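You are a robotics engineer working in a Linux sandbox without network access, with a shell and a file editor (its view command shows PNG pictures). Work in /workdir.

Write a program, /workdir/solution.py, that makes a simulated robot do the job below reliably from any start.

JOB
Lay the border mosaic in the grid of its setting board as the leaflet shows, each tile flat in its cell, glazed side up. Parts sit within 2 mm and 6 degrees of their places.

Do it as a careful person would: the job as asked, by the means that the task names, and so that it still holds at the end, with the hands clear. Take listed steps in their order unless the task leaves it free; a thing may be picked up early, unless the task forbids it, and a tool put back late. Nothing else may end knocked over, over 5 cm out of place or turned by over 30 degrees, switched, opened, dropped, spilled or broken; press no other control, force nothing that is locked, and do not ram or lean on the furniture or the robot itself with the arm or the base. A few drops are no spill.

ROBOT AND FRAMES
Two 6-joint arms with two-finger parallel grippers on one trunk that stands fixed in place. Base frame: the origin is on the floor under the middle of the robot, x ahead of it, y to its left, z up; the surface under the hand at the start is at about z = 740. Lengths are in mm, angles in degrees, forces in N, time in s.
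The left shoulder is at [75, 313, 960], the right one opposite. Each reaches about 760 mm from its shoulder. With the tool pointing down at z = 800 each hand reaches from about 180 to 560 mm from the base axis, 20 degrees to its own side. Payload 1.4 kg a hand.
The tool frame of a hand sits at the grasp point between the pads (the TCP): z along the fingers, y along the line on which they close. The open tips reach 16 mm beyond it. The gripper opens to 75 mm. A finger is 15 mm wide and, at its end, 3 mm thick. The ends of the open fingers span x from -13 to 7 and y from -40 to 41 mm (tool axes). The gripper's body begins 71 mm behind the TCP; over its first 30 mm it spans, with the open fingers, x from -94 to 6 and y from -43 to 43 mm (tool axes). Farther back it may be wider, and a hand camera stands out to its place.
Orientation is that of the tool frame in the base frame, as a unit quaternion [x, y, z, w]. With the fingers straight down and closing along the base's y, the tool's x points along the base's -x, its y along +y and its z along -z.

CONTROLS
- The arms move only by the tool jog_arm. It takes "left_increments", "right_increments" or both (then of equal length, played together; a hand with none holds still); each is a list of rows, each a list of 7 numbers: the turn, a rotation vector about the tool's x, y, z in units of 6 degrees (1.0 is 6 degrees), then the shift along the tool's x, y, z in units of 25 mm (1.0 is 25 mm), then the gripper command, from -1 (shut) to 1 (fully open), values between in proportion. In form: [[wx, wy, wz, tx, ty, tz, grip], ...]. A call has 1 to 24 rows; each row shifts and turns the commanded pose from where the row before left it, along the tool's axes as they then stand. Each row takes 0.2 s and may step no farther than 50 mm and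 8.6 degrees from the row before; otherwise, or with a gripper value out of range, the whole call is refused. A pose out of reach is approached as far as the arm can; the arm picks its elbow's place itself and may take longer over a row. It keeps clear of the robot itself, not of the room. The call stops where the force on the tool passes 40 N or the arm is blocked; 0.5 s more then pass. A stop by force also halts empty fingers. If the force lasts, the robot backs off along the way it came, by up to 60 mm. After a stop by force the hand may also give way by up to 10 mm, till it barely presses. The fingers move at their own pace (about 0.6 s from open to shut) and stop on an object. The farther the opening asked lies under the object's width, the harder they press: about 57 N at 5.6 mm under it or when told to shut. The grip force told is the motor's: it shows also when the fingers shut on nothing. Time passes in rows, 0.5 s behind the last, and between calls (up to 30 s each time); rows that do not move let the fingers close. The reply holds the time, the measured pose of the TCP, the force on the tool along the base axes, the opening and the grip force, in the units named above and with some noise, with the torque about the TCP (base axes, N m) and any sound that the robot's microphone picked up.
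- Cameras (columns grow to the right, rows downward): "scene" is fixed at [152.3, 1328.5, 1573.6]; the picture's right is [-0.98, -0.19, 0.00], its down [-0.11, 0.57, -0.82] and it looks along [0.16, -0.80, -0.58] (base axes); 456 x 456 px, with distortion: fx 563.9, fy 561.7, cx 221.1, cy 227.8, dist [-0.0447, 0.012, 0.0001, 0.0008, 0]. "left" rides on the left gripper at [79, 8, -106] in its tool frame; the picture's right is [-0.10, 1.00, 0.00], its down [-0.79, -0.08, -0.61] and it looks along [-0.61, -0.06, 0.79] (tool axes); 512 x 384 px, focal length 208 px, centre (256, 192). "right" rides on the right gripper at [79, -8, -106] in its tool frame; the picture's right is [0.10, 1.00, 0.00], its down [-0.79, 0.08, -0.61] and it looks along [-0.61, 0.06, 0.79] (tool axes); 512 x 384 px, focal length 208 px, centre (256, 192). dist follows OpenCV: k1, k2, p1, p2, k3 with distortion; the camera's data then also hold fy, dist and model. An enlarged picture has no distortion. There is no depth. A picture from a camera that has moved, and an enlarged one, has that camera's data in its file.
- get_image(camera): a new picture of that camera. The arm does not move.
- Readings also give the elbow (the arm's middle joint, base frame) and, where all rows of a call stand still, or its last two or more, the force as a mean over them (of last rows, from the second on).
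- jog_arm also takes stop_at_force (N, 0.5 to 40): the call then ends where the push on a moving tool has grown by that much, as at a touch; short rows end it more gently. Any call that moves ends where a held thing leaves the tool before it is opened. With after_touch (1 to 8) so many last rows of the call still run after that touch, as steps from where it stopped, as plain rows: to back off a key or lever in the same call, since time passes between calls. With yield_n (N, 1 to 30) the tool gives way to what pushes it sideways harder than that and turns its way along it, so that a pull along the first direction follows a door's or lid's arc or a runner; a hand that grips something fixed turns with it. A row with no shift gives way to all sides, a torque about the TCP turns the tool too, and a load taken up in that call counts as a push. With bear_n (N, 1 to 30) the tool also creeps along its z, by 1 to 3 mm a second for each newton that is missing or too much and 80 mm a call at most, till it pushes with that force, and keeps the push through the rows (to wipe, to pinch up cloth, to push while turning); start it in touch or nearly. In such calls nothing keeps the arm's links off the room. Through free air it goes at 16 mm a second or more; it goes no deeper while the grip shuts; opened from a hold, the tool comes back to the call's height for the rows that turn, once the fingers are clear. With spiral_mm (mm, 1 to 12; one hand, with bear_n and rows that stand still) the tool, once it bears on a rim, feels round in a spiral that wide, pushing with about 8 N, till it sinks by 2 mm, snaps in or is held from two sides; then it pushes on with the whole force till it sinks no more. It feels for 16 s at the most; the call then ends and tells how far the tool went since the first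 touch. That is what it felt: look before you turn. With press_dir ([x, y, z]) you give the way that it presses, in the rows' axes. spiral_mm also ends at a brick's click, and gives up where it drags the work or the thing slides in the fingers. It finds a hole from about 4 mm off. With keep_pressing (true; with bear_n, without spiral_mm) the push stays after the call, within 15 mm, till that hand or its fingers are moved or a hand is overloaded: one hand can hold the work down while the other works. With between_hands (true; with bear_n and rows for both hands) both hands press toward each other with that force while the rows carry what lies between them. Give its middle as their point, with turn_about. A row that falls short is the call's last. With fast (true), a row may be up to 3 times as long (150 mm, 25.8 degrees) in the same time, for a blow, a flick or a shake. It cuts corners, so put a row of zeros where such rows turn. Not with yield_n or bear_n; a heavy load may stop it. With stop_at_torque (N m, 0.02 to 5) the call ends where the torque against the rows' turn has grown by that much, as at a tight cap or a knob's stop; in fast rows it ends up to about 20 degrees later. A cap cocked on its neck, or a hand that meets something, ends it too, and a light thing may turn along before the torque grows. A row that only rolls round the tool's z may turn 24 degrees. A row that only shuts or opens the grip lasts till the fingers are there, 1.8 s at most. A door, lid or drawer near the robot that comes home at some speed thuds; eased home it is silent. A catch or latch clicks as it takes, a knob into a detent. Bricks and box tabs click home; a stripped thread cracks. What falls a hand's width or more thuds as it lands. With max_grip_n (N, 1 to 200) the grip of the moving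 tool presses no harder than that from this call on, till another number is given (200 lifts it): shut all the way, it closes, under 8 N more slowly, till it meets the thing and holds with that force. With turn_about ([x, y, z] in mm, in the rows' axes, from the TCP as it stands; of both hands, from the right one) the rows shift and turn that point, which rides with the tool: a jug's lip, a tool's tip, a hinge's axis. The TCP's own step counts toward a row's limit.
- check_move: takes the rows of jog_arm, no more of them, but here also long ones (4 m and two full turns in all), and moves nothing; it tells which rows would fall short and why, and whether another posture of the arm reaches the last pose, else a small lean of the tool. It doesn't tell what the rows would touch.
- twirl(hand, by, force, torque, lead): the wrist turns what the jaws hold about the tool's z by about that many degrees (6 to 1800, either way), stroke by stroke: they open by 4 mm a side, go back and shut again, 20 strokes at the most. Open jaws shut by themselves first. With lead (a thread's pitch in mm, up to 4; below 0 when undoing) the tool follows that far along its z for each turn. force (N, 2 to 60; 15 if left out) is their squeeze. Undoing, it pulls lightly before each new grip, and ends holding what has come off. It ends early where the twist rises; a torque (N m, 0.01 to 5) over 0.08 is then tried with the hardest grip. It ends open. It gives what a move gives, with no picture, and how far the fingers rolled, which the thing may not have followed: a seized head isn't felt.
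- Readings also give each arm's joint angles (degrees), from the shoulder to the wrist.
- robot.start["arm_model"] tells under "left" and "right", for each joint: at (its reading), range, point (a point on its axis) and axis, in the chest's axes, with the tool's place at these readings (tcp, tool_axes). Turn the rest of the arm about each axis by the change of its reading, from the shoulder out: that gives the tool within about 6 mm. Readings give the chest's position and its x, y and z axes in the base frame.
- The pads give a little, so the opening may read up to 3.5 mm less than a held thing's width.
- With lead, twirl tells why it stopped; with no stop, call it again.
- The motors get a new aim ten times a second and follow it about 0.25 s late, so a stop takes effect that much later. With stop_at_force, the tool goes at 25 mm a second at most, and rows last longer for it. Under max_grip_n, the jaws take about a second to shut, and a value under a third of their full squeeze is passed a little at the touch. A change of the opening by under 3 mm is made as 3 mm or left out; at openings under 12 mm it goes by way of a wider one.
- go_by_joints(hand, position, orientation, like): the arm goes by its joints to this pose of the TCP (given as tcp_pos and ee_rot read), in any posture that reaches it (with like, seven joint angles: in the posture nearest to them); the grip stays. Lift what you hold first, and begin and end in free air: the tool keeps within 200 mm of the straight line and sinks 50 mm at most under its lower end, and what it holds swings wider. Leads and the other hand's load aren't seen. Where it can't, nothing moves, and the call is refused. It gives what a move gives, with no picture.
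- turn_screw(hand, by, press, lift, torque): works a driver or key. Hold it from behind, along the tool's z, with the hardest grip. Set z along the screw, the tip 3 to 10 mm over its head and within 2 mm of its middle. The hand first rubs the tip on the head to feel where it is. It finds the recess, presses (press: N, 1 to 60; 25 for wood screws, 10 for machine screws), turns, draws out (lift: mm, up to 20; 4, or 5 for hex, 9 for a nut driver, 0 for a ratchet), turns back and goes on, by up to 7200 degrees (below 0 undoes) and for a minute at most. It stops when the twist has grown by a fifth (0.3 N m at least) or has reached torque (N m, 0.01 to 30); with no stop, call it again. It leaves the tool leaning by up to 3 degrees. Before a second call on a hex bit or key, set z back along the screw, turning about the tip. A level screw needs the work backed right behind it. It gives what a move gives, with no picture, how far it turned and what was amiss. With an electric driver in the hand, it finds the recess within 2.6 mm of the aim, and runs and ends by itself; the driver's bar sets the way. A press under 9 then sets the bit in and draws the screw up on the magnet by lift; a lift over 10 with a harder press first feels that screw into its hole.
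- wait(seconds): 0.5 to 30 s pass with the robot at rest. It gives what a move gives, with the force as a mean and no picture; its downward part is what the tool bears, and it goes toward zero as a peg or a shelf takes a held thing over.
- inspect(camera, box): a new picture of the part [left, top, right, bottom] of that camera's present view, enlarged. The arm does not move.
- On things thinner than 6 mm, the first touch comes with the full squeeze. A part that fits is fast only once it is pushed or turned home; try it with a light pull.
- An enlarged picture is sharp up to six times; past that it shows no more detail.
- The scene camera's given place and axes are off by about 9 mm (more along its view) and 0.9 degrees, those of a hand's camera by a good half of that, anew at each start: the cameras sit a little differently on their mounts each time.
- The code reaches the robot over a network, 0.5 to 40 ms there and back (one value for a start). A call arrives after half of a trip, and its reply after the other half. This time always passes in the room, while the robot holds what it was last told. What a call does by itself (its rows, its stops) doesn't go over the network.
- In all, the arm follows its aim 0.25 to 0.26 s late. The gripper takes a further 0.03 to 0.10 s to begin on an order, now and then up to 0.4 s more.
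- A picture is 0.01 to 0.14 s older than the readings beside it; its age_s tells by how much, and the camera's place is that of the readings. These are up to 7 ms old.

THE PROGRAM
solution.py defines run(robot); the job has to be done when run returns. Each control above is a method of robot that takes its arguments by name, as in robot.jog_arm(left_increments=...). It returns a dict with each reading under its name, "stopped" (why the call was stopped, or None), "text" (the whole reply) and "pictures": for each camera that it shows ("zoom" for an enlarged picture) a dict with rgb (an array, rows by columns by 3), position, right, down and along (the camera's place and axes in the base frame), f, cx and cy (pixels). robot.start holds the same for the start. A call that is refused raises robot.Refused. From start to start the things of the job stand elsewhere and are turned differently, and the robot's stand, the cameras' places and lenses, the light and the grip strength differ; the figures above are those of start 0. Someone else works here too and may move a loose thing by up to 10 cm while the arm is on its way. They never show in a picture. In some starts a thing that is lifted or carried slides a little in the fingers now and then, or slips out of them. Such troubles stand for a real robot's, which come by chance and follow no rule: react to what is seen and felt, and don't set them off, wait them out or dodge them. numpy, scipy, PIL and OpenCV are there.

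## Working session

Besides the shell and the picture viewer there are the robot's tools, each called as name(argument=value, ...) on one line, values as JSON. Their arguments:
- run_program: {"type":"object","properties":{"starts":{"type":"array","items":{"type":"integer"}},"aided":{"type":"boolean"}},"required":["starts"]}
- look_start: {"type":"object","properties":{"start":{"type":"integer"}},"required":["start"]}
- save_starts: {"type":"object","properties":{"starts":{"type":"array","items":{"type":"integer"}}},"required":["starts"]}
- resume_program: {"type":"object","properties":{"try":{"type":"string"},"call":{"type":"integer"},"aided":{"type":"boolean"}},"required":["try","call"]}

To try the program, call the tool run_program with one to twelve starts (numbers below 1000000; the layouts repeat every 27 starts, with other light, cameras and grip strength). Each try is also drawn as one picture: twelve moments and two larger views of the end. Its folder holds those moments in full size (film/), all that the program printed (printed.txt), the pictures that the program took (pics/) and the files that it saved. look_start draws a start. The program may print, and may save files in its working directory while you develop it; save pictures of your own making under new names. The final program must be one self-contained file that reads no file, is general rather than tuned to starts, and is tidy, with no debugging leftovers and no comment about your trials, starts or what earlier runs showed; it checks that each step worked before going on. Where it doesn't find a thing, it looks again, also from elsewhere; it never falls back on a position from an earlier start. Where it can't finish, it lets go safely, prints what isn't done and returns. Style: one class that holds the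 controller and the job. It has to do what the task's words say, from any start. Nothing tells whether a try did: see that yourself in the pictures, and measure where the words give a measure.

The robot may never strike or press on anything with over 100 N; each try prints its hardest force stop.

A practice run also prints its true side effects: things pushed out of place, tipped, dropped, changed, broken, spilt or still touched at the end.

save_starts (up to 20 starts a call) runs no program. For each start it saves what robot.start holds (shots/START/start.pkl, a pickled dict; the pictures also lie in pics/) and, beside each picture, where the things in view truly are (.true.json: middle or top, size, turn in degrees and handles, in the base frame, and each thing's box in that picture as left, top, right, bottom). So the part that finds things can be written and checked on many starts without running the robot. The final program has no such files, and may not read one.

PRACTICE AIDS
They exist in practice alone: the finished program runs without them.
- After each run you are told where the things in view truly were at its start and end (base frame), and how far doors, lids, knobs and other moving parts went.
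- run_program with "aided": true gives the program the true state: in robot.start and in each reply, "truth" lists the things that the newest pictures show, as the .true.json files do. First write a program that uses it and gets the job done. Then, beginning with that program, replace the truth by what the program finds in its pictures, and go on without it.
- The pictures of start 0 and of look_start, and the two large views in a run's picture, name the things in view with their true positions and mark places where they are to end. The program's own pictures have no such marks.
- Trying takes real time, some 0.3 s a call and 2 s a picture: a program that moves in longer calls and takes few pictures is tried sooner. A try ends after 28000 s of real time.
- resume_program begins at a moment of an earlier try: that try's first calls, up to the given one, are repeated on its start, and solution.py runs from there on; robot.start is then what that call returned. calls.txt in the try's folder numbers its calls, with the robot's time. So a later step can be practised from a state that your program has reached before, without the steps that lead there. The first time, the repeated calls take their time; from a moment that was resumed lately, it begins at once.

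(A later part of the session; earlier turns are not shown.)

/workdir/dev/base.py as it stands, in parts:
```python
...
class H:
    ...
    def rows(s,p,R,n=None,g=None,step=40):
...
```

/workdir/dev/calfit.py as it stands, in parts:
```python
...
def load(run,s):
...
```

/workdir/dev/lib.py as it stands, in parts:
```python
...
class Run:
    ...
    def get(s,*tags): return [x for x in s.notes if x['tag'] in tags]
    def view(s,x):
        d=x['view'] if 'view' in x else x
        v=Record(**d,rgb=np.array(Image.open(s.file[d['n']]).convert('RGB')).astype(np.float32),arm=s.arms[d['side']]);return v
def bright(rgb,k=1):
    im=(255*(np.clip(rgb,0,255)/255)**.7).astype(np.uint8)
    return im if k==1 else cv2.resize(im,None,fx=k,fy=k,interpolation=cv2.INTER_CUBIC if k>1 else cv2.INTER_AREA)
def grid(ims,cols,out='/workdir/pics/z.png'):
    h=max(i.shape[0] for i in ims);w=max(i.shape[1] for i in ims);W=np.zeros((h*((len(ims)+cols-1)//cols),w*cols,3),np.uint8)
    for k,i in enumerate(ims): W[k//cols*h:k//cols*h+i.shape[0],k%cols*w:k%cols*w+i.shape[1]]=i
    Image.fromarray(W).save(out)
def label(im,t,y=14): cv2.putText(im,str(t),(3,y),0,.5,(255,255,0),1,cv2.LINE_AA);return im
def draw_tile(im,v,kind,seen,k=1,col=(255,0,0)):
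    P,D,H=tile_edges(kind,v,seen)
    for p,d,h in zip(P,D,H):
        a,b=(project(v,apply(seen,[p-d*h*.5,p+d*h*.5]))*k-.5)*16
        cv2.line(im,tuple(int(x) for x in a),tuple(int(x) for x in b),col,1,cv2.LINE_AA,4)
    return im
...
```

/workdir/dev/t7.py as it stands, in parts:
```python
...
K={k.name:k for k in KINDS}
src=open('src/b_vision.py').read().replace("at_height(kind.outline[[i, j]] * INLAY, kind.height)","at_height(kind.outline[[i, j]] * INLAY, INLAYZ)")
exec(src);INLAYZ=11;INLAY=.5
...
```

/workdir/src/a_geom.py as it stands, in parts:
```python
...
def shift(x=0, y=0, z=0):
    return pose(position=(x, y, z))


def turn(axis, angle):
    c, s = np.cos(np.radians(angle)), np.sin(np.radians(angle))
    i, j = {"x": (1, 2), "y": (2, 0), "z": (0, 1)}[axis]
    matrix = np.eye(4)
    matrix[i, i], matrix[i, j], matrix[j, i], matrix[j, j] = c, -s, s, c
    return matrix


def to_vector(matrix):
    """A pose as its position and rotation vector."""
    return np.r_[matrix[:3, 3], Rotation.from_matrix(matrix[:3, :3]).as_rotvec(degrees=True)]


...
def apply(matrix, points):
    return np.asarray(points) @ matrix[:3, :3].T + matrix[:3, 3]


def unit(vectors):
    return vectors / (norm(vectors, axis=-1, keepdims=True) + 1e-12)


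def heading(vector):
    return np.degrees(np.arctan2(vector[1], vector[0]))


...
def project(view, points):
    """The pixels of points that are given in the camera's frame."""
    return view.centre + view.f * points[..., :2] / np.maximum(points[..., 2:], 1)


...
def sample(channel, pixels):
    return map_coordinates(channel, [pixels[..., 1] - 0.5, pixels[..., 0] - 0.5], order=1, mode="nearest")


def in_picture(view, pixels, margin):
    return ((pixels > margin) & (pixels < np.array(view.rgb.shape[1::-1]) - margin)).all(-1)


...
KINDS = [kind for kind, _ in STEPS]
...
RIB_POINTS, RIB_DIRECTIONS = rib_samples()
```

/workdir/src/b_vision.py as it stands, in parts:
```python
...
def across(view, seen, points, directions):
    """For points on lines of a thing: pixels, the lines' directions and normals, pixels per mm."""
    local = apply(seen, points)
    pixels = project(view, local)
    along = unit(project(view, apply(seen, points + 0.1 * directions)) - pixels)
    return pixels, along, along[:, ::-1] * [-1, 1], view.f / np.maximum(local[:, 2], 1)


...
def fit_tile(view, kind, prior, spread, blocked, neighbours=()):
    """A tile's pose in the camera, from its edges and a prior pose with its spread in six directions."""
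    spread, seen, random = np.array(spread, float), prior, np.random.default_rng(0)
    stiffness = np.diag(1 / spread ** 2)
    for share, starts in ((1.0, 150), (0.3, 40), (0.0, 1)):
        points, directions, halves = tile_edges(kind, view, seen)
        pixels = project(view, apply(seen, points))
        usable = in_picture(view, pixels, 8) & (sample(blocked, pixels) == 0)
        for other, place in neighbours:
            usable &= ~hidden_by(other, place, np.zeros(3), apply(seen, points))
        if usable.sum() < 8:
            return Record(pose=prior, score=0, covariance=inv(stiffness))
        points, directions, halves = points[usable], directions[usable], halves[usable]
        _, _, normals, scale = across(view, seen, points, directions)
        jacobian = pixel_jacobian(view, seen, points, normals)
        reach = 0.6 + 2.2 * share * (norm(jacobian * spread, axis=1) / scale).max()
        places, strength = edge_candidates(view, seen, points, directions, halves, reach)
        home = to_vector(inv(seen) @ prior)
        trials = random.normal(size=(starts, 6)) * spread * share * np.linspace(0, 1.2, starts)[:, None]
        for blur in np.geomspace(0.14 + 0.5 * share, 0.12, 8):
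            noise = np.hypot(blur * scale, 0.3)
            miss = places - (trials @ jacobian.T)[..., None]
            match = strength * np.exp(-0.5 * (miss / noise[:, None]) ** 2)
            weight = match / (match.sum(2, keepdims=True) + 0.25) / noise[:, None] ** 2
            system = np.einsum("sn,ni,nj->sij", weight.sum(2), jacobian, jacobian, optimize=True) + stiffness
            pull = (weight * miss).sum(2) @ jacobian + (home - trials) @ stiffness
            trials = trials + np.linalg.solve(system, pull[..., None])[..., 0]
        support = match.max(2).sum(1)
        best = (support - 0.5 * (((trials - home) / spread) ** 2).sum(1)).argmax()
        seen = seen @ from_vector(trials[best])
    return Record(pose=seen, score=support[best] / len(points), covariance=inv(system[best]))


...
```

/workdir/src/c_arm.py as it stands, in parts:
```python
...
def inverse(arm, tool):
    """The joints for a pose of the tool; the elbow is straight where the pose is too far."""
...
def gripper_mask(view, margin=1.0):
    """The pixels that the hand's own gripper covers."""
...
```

View /workdir/pics/z.png

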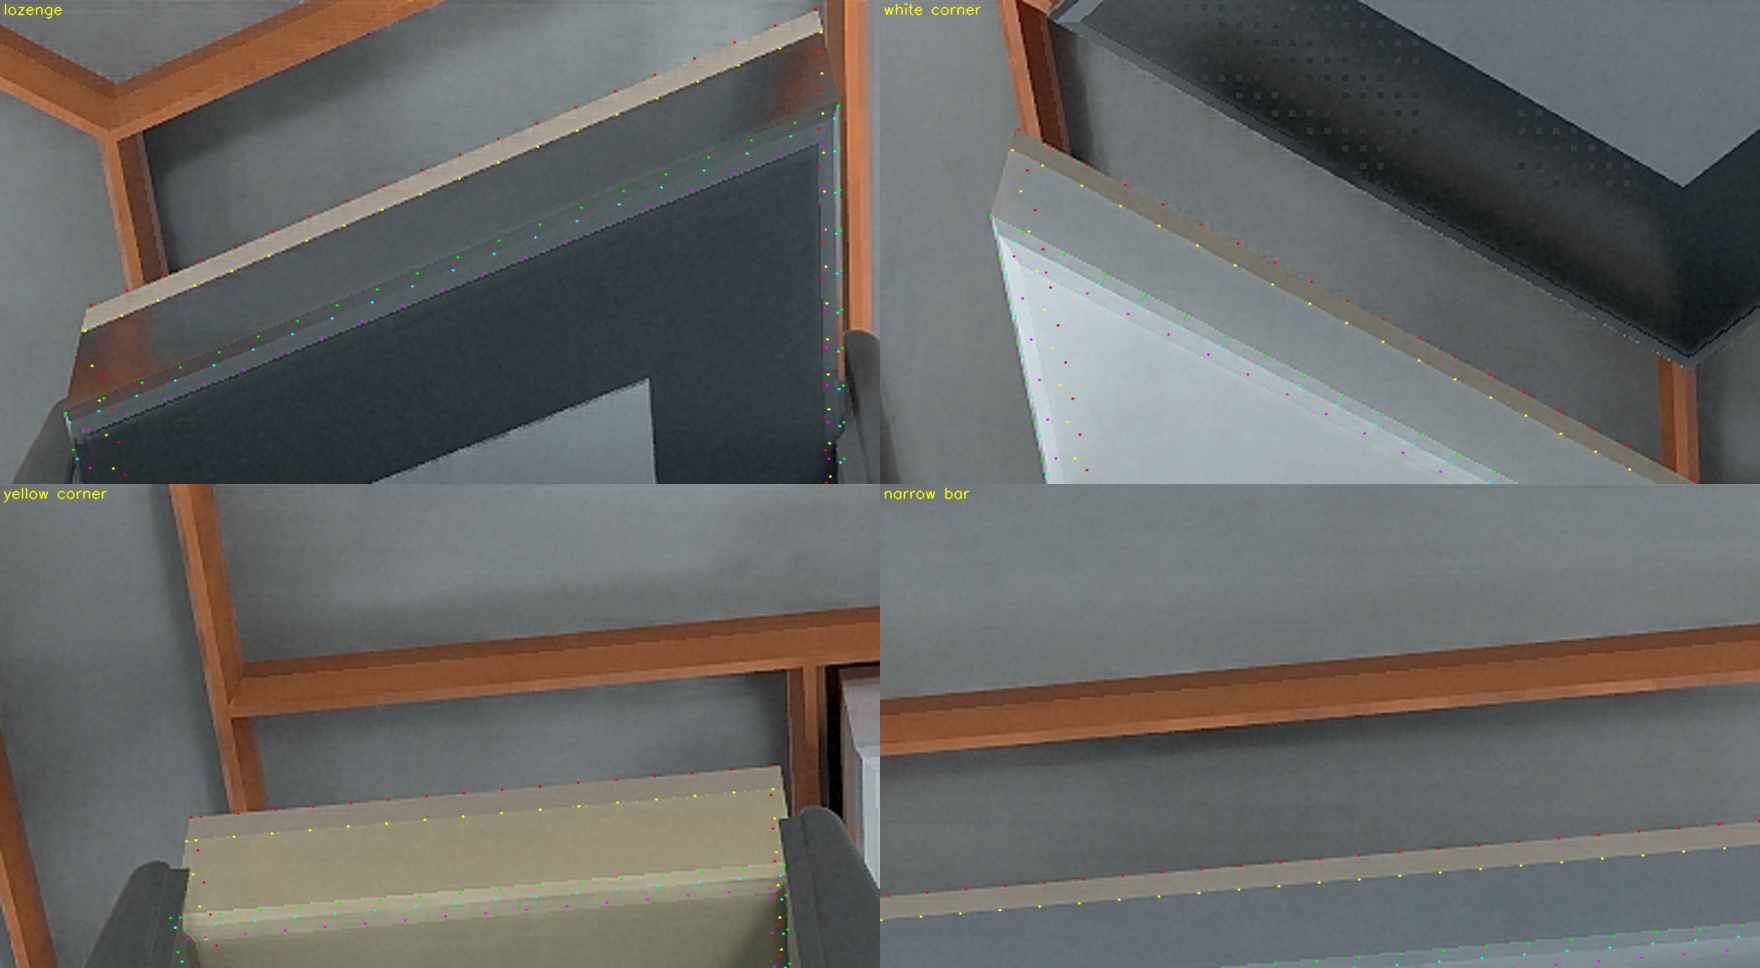

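```bash
cd /workdir; ls shots/0 shots/0/pics; cat runs/011_start0/printed.txt | tail -5; python3 - <<'E'
import json,glob
for f in glob.glob('shots/0/pics/*.true.json'):
    d=json.load(open(f));print(f,len(d))
    for t in (d if isinstance(d,list) else d['things'])[:2]: print(t)
E
```

```text
shots/0:
pics
start.pkl

shots/0/pics:
000_left.json
000_left.png
000_left.true.json
000_right.json
000_right.png
000_right.true.json
000_scene.json
000_scene.png
000_scene.true.json
  File "solution.py", line 1133, in advance
    tile = min((tile for tile in self.tiles if tile.kind is kind), key=lambda tile: norm(tile.pose[:3, 3] - point))
ValueError: min() iterable argument is empty

calls 663 sim 700.0 real 1080 cpu 33
shots/0/pics/000_scene.true.json 2
{'name': 'wide bar tile', 'centre': [304.0, -132.0, 745.0], 'size': [24.0, 64.0, 11.0], 'yaw': 87.0, 'tilt': 0, 'foot_top_z': [740.0, 751.0], 'box': [273, 178, 286, 187]}
{'name': 'lozenge tile', 'centre': [479.0, -101.0, 745.0], 'size': [44.0, 62.0, 11.0], 'yaw': -88.0, 'tilt': 0, 'foot_top_z': [740.0, 751.0]}
shots/0/pics/000_right.true.json 2
{'name': 'wide bar tile', 'centre': [304.0, -132.0, 745.0], 'size': [24.0, 64.0, 11.0], 'yaw': 87.0, 'tilt': 0, 'foot_top_z': [740.0, 751.0], 'box': [222, 56, 241, 110]}
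{'name': 'lozenge tile', 'centre': [479.0, -101.0, 745.0], 'size': [44.0, 62.0, 11.0], 'yaw': -88.0, 'tilt': 0, 'foot_top_z': [740.0, 751.0], 'box': [237, 169, 260, 197]}
shots/0/pics/000_left.true.json 2
{'name': 'wide bar tile', 'centre': [304.0, -132.0, 745.0], 'size': [24.0, 64.0, 11.0], 'yaw': 87.0, 'tilt': 0, 'foot_top_z': [740.0, 751.0]}
{'name': 'lozenge tile', 'centre': [479.0, -101.0, 745.0], 'size': [44.0, 62.0, 11.0], 'yaw': -88.0, 'tilt': 0, 'foot_top_z': [740.0, 751.0], 'box': [0, 248, 23, 267]}
```

```bash
cd /workdir; cat > dev/t8.py <<'E'
exec(open('dev/lib.py').read())
K={k.name:k for k in KINDS}
R=Run('011_start0')
T={}
for f in glob.glob('shots/0/pics/*.true.json'):
    d=json.load(open(f))
    for t in (d if isinstance(d,list) else d['things']):
        p=t.get('middle') or t.get('top');T[tuple(np.round(p[:2]))]=t
P=np.array(list(T))
m=R.get('map')[0]
print('board',to_vector(m['board']))
def show(name,p,extra=''):
    i=norm(P-p[:2],axis=1).argmin();b=P[i]-[75,313];u=unit(b);e=p[:2]-P[i]
    print(f'{name:14s}',P[i],f'r {norm(b):4.0f} b {heading(b):4.0f} err rad {e@u:6.1f} tan {np.cross([*u,0],[*e,0])[2]:6.1f} z {p[2]-740:5.1f}',extra)
for n,p in m['tiles']: show(n,p[:3,3])
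print()
for x in R.get('locate'):
    v=x['view'];a=R.arms[v['side']]
    show(x['kind'],(v['eye']@x['fit'])[:3,3],f"{v['side']} {inverse(a,v['read']).round()} prior {(v['eye']@x['prior'])[:3,3]-(v['eye']@x['fit'])[:3,3]}")
E
python3 dev/t8.py
```

```text
Traceback (most recent call last):
  File "/workdir/dev/t8.py", line 8, in <module>
    p=t.get('middle') or t.get('top');T[tuple(np.round(p[:2]))]=t
                                                       ~^^^^
TypeError: 'NoneType' object is not subscriptable
```

```bash
cd /workdir; sed -i "s/t.get('middle') or t.get('top')/t['centre']/; s/(d if isinstance(d,list) else d\['things'\])/(d if isinstance(d,list) else d['things'])/" dev/t8.py; python3 dev/t8.py
```

```text
board [368.54 253.22 761.09   0.     0.   -89.94]
pencil         [402.  -4.] r  455 b  -44 err rad  -84.7 tan   38.6 z  -2.4 
pencil         [235. 115.] r  255 b  -51 err rad   13.6 tan    7.2 z  -2.4 
lozenge        [ 479. -101.] r  578 b  -46 err rad   10.5 tan   -2.4 z  -2.4 
narrow bar     [233. -39.] r  386 b  -66 err rad    2.2 tan    9.1 z  -2.4 
white corner   [402.  -4.] r  455 b  -44 err rad   14.3 tan    8.0 z  -2.4 
wide bar       [ 304. -132.] r  500 b  -63 err rad    5.7 tan   10.5 z  -2.4 
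narrow bar     [ 390. -138.] r  550 b  -55 err rad    8.4 tan   10.4 z  -2.4 
white corner   [542. -12.] r  569 b  -35 err rad   15.9 tan    4.7 z  -2.4 
narrow bar     [502.  66.] r  493 b  -30 err rad   10.1 tan    7.4 z  -2.4 
pencil         [559. 473.] r  510 b   18 err rad  -46.5 tan -138.3 z  -2.4 
yellow corner  [467. 144.] r  427 b  -23 err rad  101.6 tan   73.7 z  -2.4 
pencil         [467. 144.] r  427 b  -23 err rad    9.7 tan    6.9 z  -2.4 
pencil         [559. 473.] r  510 b   18 err rad -116.5 tan  -81.5 z  -2.4 
yellow corner  [308. 497.] r  297 b   38 err rad   12.1 tan   -8.7 z  -2.4 
narrow bar     [426. 580.] r  441 b   37 err rad   14.5 tan   -3.5 z  -2.4 
white corner   [559. 473.] r  510 b   18 err rad   11.8 tan   -1.5 z  -2.4 
white corner   [507. 548.] r  492 b   29 err rad   10.3 tan   -2.5 z  -2.4 
yellow corner  [427. 662.] r  496 b   45 err rad   19.1 tan   -9.1 z  -2.4 
lozenge        [657. 494.] r  609 b   17 err rad   15.9 tan    0.2 z  -2.4 
wide bar       [335. 662.] r  435 b   53 err rad   14.9 tan   -7.6 z  -2.4 
yellow corner  [426. 580.] r  441 b   37 err rad  -34.4 tan   49.5 z  -2.4 

lozenge        [ 479. -101.] r  578 b  -46 err rad    5.0 tan    6.2 z  -4.1 right [25. 65. 49. 68.  2. 15.] prior [-1.31 -0.53  1.72]
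lozenge        [402.  -4.] r  455 b  -44 err rad  -61.4 tan  -22.9 z  -2.2 left [-38.  42.  97.  44.  -2.  80.] prior [-0.79 -0.41 -0.22]
white corner   [402.  -4.] r  455 b  -44 err rad   12.0 tan    8.0 z  -0.2 left [-39.  70.  42.  70.  -2.  15.] prior [ 0.07 -1.09 -2.16]
white corner   [507. 548.] r  492 b   29 err rad    8.1 tan   -1.1 z   0.6 left [29. 69. 44. 60.  1. 18.] prior [ 1.17  1.55 -3.01]
white corner   [559. 473.] r  510 b   18 err rad   13.4 tan    1.8 z  -3.7 left [18. 62. 57. 46.  9. 35.] prior [-2.79 -1.48  1.29]
white corner   [542. -12.] r  569 b  -35 err rad   19.4 tan   -3.5 z  -3.8 left [-30.  67.  51.  37. -14. -20.] prior [0.59 1.57 1.35]
white corner   [402.  -4.] r  455 b  -44 err rad  -44.0 tan    6.4 z  -0.9 left [-42.  54.  75.  54.  -2. -11.] prior [-0.03 -0.69 -1.47]
yellow corner  [308. 497.] r  297 b   38 err rad   12.2 tan   -8.3 z  -2.0 left [ 43.  32. 115.  35.  -2.  62.] prior [ 0.16 -1.05 -0.43]
yellow corner  [426. 580.] r  441 b   37 err rad  -34.5 tan   49.7 z  -0.3 left [47. 54. 75. 54. -2. 29.] prior [ 0.21  0.8  -2.07]
yellow corner  [427. 662.] r  496 b   45 err rad    5.4 tan  -15.1 z  -2.0 left [ 48.  75.  32.  76.  -2. 108.] prior [ 0.6   1.94 -0.41]
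yellow corner  [427. 662.] r  496 b   45 err rad    0.7 tan  -12.9 z  -0.0 left [ 47.  68.  48.  68.  -2. 101.] prior [ 0.23 -0.27 -2.36]
wide bar       [335. 662.] r  435 b   53 err rad   13.0 tan   -5.1 z   0.2 left [55. 66. 49. 67. -2. 33.] prior [ 1.09  0.62 -2.58]
wide bar       [ 304. -132.] r  500 b  -63 err rad    4.3 tan    6.3 z  -0.7 left [-60.  63.  55.  56.  -7. -32.] prior [ 0.32  0.27 -1.66]
narrow bar     [426. 580.] r  441 b   37 err rad   13.8 tan   -8.1 z  -4.4 left [ 34.  65.  53.  65.  -3. -42.] prior [-1.67  1.75  2.  ]
narrow bar     [ 390. -138.] r  550 b  -55 err rad    3.0 tan    6.3 z  -3.3 left [ -59.   79.   26.   74.    7. -105.] prior [2.17 0.2  0.89]
pencil         [559. 473.] r  510 b   18 err rad -111.3 tan  -81.0 z  -3.2 left [  3.  46.  89.  47.  -2. -84.] prior [2.5  0.68 0.8 ]
pencil         [559. 473.] r  510 b   18 err rad  -46.8 tan -140.6 z  -7.1 left [ 8. 74. 35. 74. -2. 58.] prior [ 0.22 -0.06  4.72]
pencil         [467. 144.] r  427 b  -23 err rad    7.1 tan   11.6 z  -6.1 left [-24.  53.  75.  55.  -2. -60.] prior [0.67 1.61 3.7 ]
```

```bash
cd /workdir; python3 - <<'E'
s=open('src/b_vision.py').read()
s=s.replace('''    """A tile's pose in the camera, from its edges and a prior pose with its spread in six directions."""
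    spread, seen, random = np.array(spread, float), prior, np.random.default_rng(0)
    stiffness = np.diag(1 / spread ** 2)
''','''    """A tile's pose in the camera, from its edges and a prior pose; the rows of spread are its likely errors."""
    seen, random, stiffness = prior, np.random.default_rng(0), inv(spread.T @ spread)
''')
s=s.replace("norm(jacobian * spread, axis=1)","norm(jacobian @ spread.T, axis=1)")
s=s.replace("random.normal(size=(starts, 6)) * spread * share","random.normal(size=(starts, len(spread))) @ spread * share")
s=s.replace("(((trials - home) / spread) ** 2).sum(1)","((trials - home) @ stiffness * (trials - home)).sum(1)")
open('src/b_vision.py','w').write(s)
E
cat > dev/t9.py <<'E'
exec(open('dev/lib.py').read())
K={k.name:k for k in KINDS}
ims=[]
for rn in('011_start0','011_start9'):
  R=Run(rn)
  for x in R.get('measure'):
    if x['spread'][3]!=2.5: continue
    v=R.view(x);v.arm.errors=v.errors;kind=K[x['kind']]
    cell=x['ribs']@x['cell']
    cell=min((cell@turn('z',a) for a in kind.turns),key=lambda c:norm(to_vector(inv(c)@x['prior'])[3:]))
    nb=[(K[k],x['ribs']@t) for k,t in x['laid']]
    f=fit_tile(v,kind,cell@shift(z=.5),np.diag([1,1,1.2,2.5,2.5,1.5]),gripper_mask(v,.3),nb)
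    g=fit_tile(v,kind,cell,np.diag([.5,.5,.15,.1,.1,.7]),gripper_mask(v,.3),nb)
    t=inv(cell)@f.pose
    print(f"{kind.name:14s}",to_vector(t),apply(t,kind.rings[0])[:,2],round(f.score,2),'sd',np.sqrt(np.diag(f.covariance))[2:5],'| flat',to_vector(inv(cell)@g.pose)[[0,1,5]],round(g.score,2))
    ims.append(label(draw_tile(bright(v.rgb),v,kind,f.pose),kind.name))
grid(ims,4)
E
python3 dev/t9.py
```

```text
lozenge        [ 0.11 -0.3  -0.33  0.74  0.36 -0.21] [-0.47  0.07 -0.19 -0.73] 0.66 sd [0.21 0.39 0.34] | flat [ 0.13 -0.32 -0.22] 0.63
white corner   [-1.19 -0.23 -0.26  0.6   2.9  -0.34] [-0.1   0.69 -1.01 -0.7 ] 0.62 sd [0.42 0.78 0.72] | flat [-1.09 -0.32 -0.01] 0.49
white corner   [-0.21 -0.53 -0.11 -0.41 -2.17  0.2 ] [-0.22 -0.83  0.44  0.22] 0.56 sd [0.27 0.53 0.36] | flat [ 0.22 -0.43 -0.04] 0.48
white corner   [-0.85 -1.12 -1.1  -1.17 -4.09 -2.  ] [-1.4  -2.39  0.02 -0.56] 0.58 sd [0.29 0.42 0.3 ] | flat [-0.58 -0.05 -1.01] 0.3
white corner   [ 0.83 -0.25 -0.97 -0.88 -5.15  0.54] [-1.2  -2.68  0.33 -0.15] 0.67 sd [0.36 0.83 0.69] | flat [ 0.11 -0.09  0.11] 0.49
yellow corner  [-0.26 -0.26 -0.34  0.77 -1.91 -0.05] [-0.56 -0.17  0.24 -0.88] 0.6 sd [0.31 0.68 0.45] | flat [-0.2  -0.41  0.06] 0.56
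yellow corner  [-0.65 -0.2  -0.71  0.53 -1.62 -0.07] [-0.86 -0.53 -0.24 -1.19] 0.59 sd [0.31 0.65 0.41] | flat [-0.25 -0.36  0.03] 0.54
yellow corner  [-0.45  0.98  0.13 -0.37 -0.28 -0.01] [ 0.24  0.3   0.1  -0.06] 0.55 sd [0.38 0.85 0.45] | flat [-0.04  0.08 -0.28] 0.48
wide bar       [-0.67  0.29  1.29  0.66 -4.38  0.12] [0.01 1.84 2.57 0.74] 0.58 sd [0.22 0.72 0.3 ] | flat [ 0.1  -0.19 -0.23] 0.56
wide bar       [ 1.05 -0.07 -1.54  0.72 -5.47 -0.64] [-3.1  -0.82  0.02 -2.27] 0.55 sd [0.5  0.52 0.33] | flat [ 0.34  0.45 -0.04] 0.29
narrow bar     [ 0.28  0.32 -0.06 -0.61  4.29  0.24] [ 0.87 -0.32 -0.99  0.21] 0.57 sd [0.26 0.87 0.37] | flat [ 0.73  0.34 -0.05] 0.51
pencil         [ 0.81 -0.97  1.81 -0.28  0.89  0.02] [2.91 0.78 0.72 2.85] 0.72 sd [0.52 0.19 0.51] | flat [ 0.86 -0.83 -0.03] 0.68
lozenge        [-1.33  1.6   0.71  3.58  4.57 -0.01] [-1.05  2.64  2.47 -1.22] 0.58 sd [0.28 0.38 0.39] | flat [-0.29  0.77  0.02] 0.33
```

View /workdir/pics/z.png

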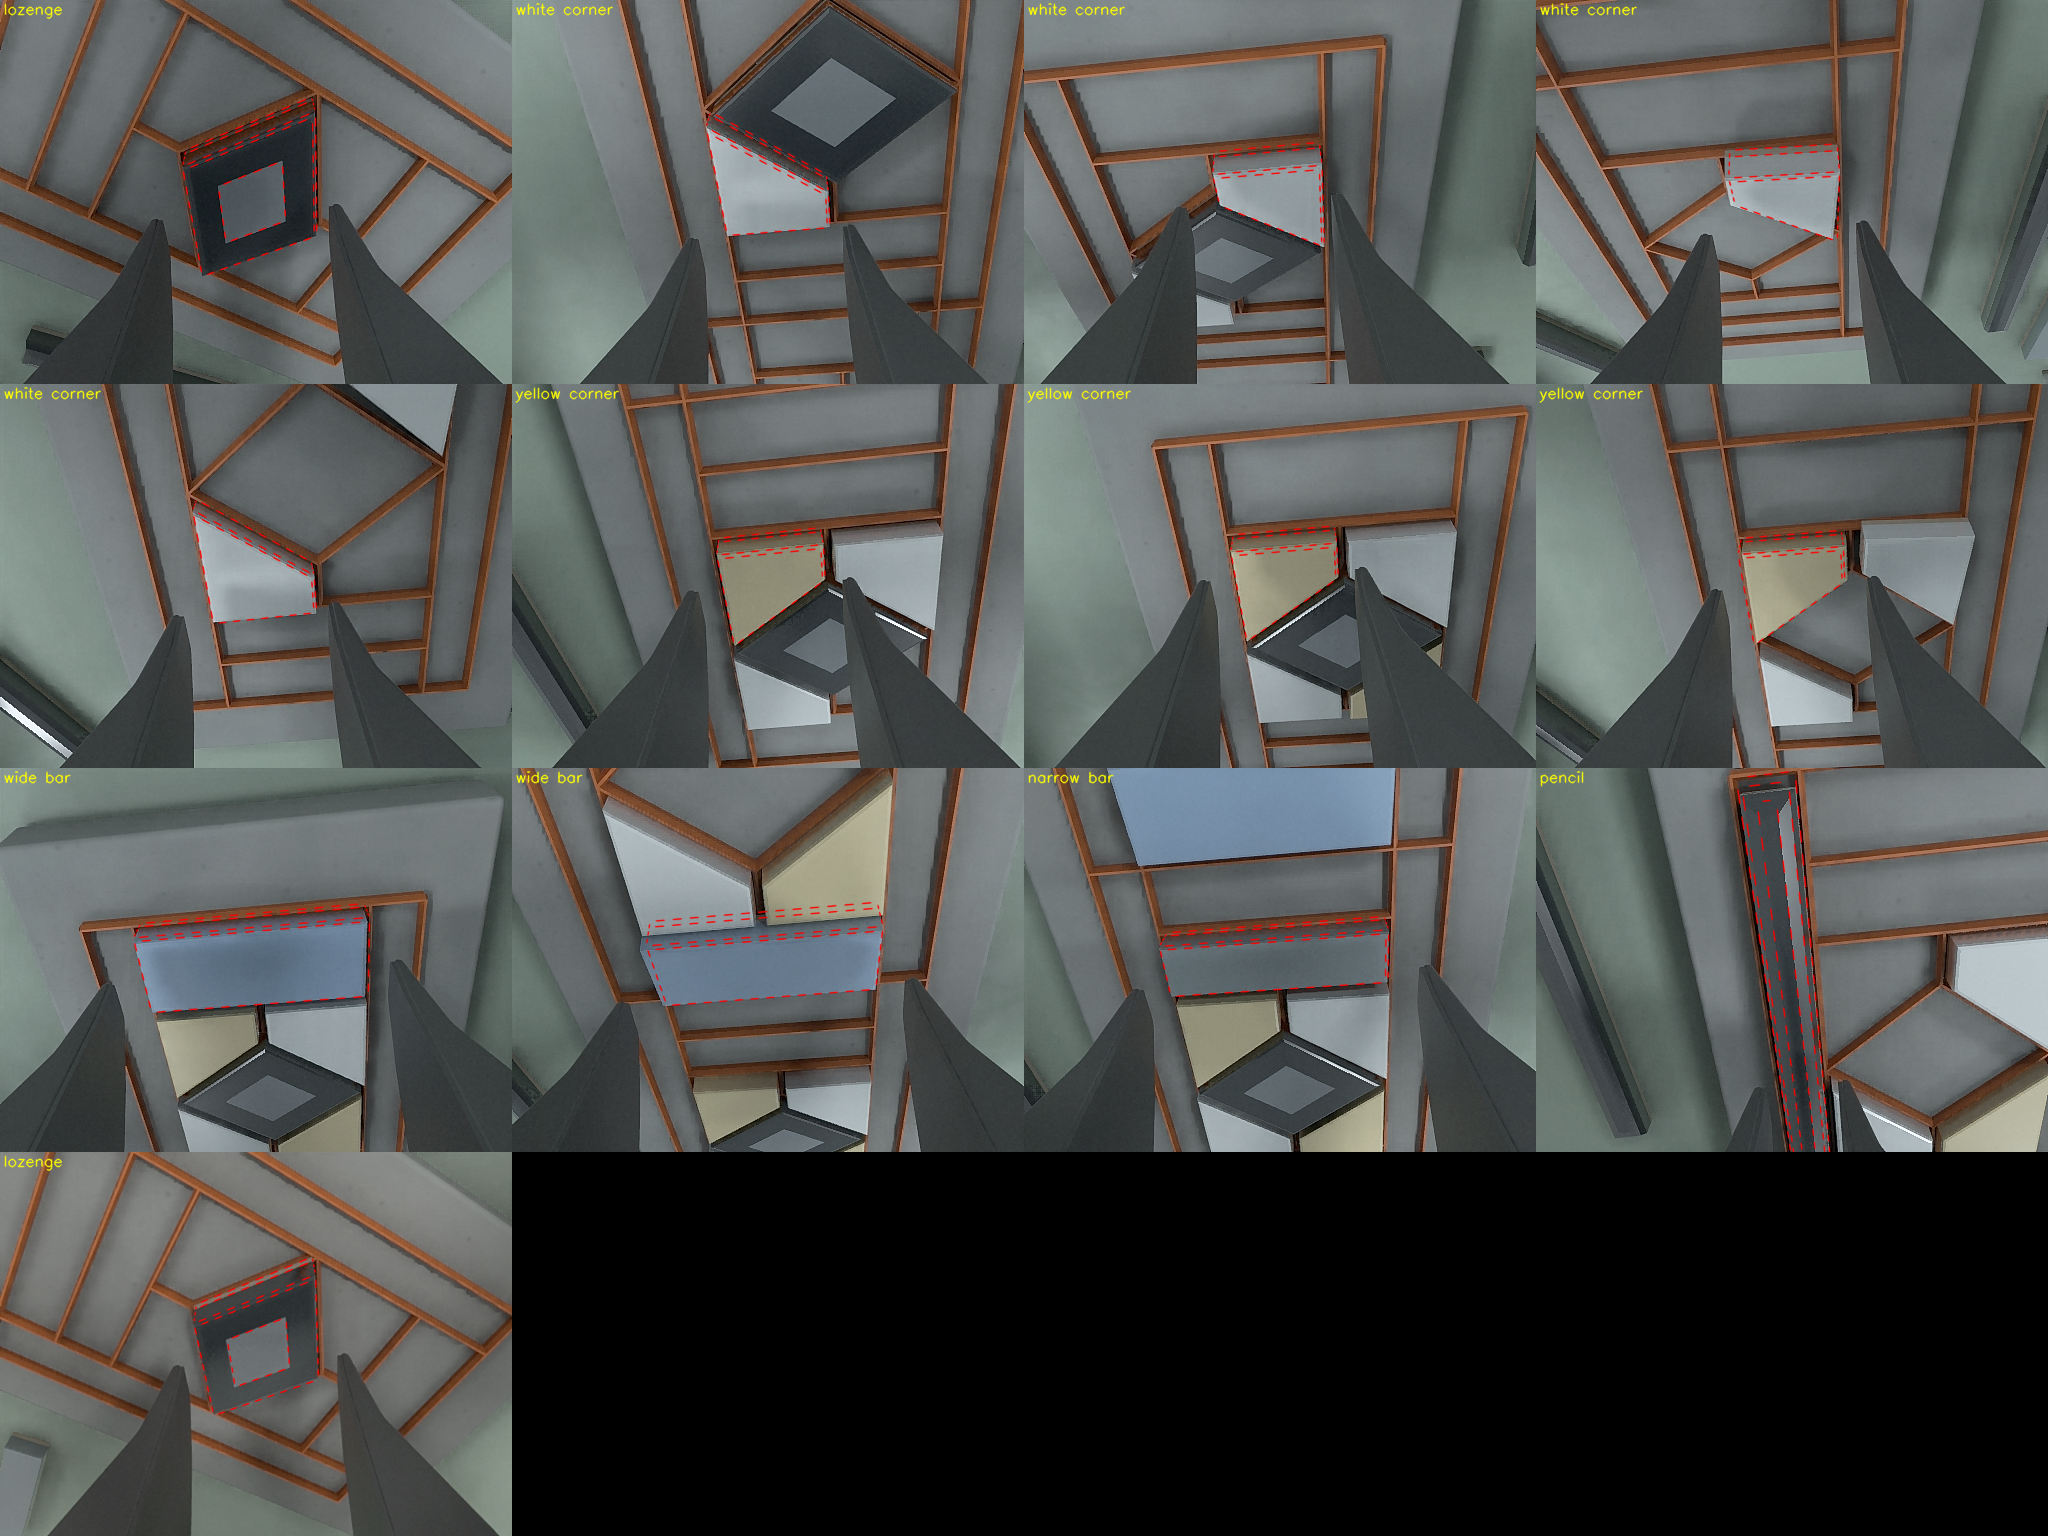

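```bash
cd /workdir; cat > dev/t10.py <<'E'
exec(open('dev/lib.py').read())
R=Run('011_start0');rows=[]
last=None
for x in R.get('measure','shape'):
    if x['tag']=='measure': last=x;continue
    v=R.view(x);v.arm.errors=v.errors;seen=last['ribs'];eye=inv(seen)[:3,3]
    bl=gripper_mask(v,2);vis=last['visible']
    pix,along,nrm,scale=across(v,seen,RIB_POINTS,RIB_DIRECTIONS)
    ok=np.nonzero(vis&in_picture(v,pix,25)&(sample(bl,pix)==0))[0]
    for i in ok:
        p,d=RIB_POINTS[i],RIB_DIRECTIONS[i];n=np.cross(d,[0,0,1]);e=eye-p
        if e@n<0:n=-n
        ang=np.degrees(np.arctan2(e@n,e[2]))
        u=n*np.cos(np.radians(ang))-np.array([0,0,1])*np.sin(np.radians(ang))
        s=np.arange(-2.5,2.5,.0125)
        pts=p+s[:,None,None]*u+np.linspace(-1,1,9)[:,None]*d
        q=project(v,apply(seen,pts));prof=np.stack([sample(v.rgb[...,c],q).mean(1) for c in range(3)],-1)
        rows.append((ang,prof))
rows.sort(key=lambda r:r[0]);print(len(rows))
im=bright(np.repeat(np.array([r[1] for r in rows]),6,0)*1.3,2)
for k in range(0,len(rows),5): label(im,f'{rows[k][0]:.0f}',k*12+12)
for s in range(-2,3): im[:,int((s+2.5)*160)]=(0,255,255) if s else (0,255,0)
grid([im],1)
E
python3 dev/t10.py
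```

```text
104
```

View /workdir/pics/z.png

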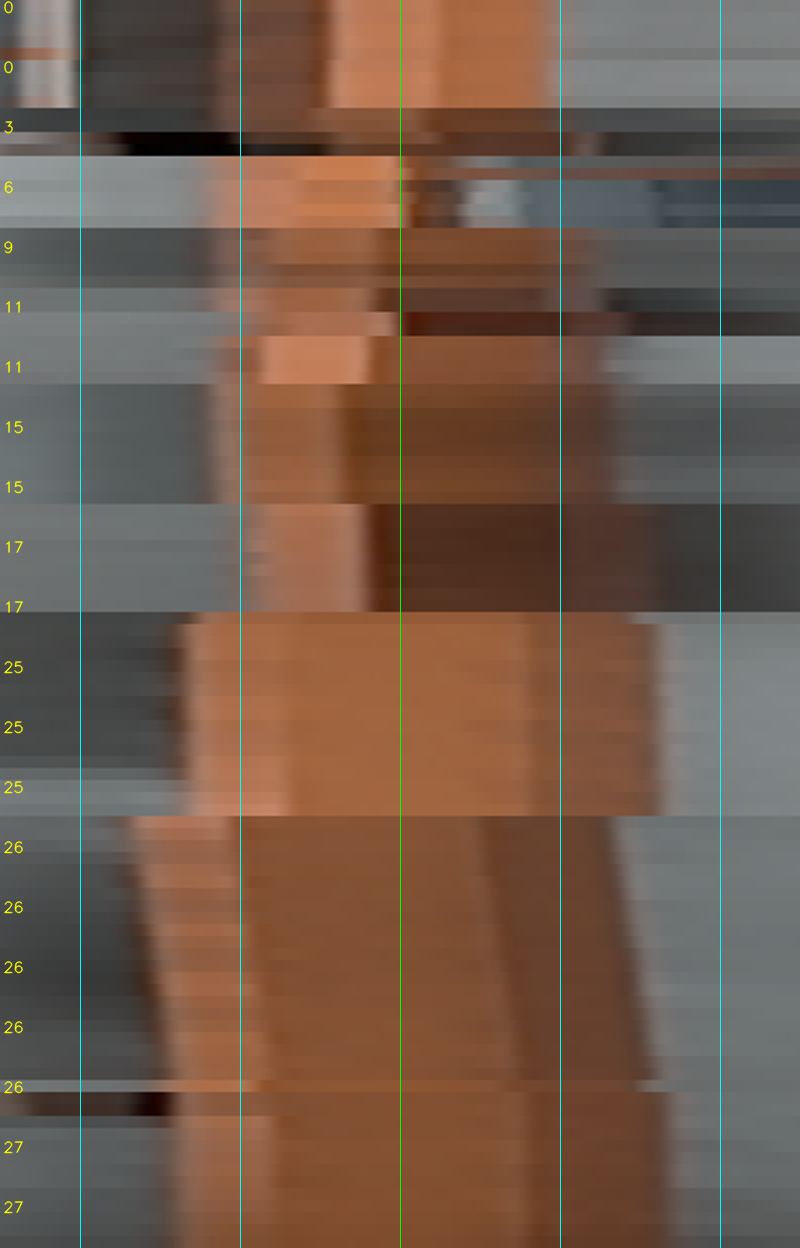

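```bash
cd /workdir; cat > dev/t11.py <<'E'
exec(open('dev/lib.py').read())
ims=[]
for rn,ns in(('011_start9',(63,65,120)),('011_start0',(504,506,595,637,663,318))):
    R=Run(rn)
    for n in ns: ims.append(label(bright(np.array(Image.open(R.file[n]).convert('RGB'))),f'{rn} {n}'))
grid(ims,3)
E
python3 dev/t11.py
```

```text
(no output)
```

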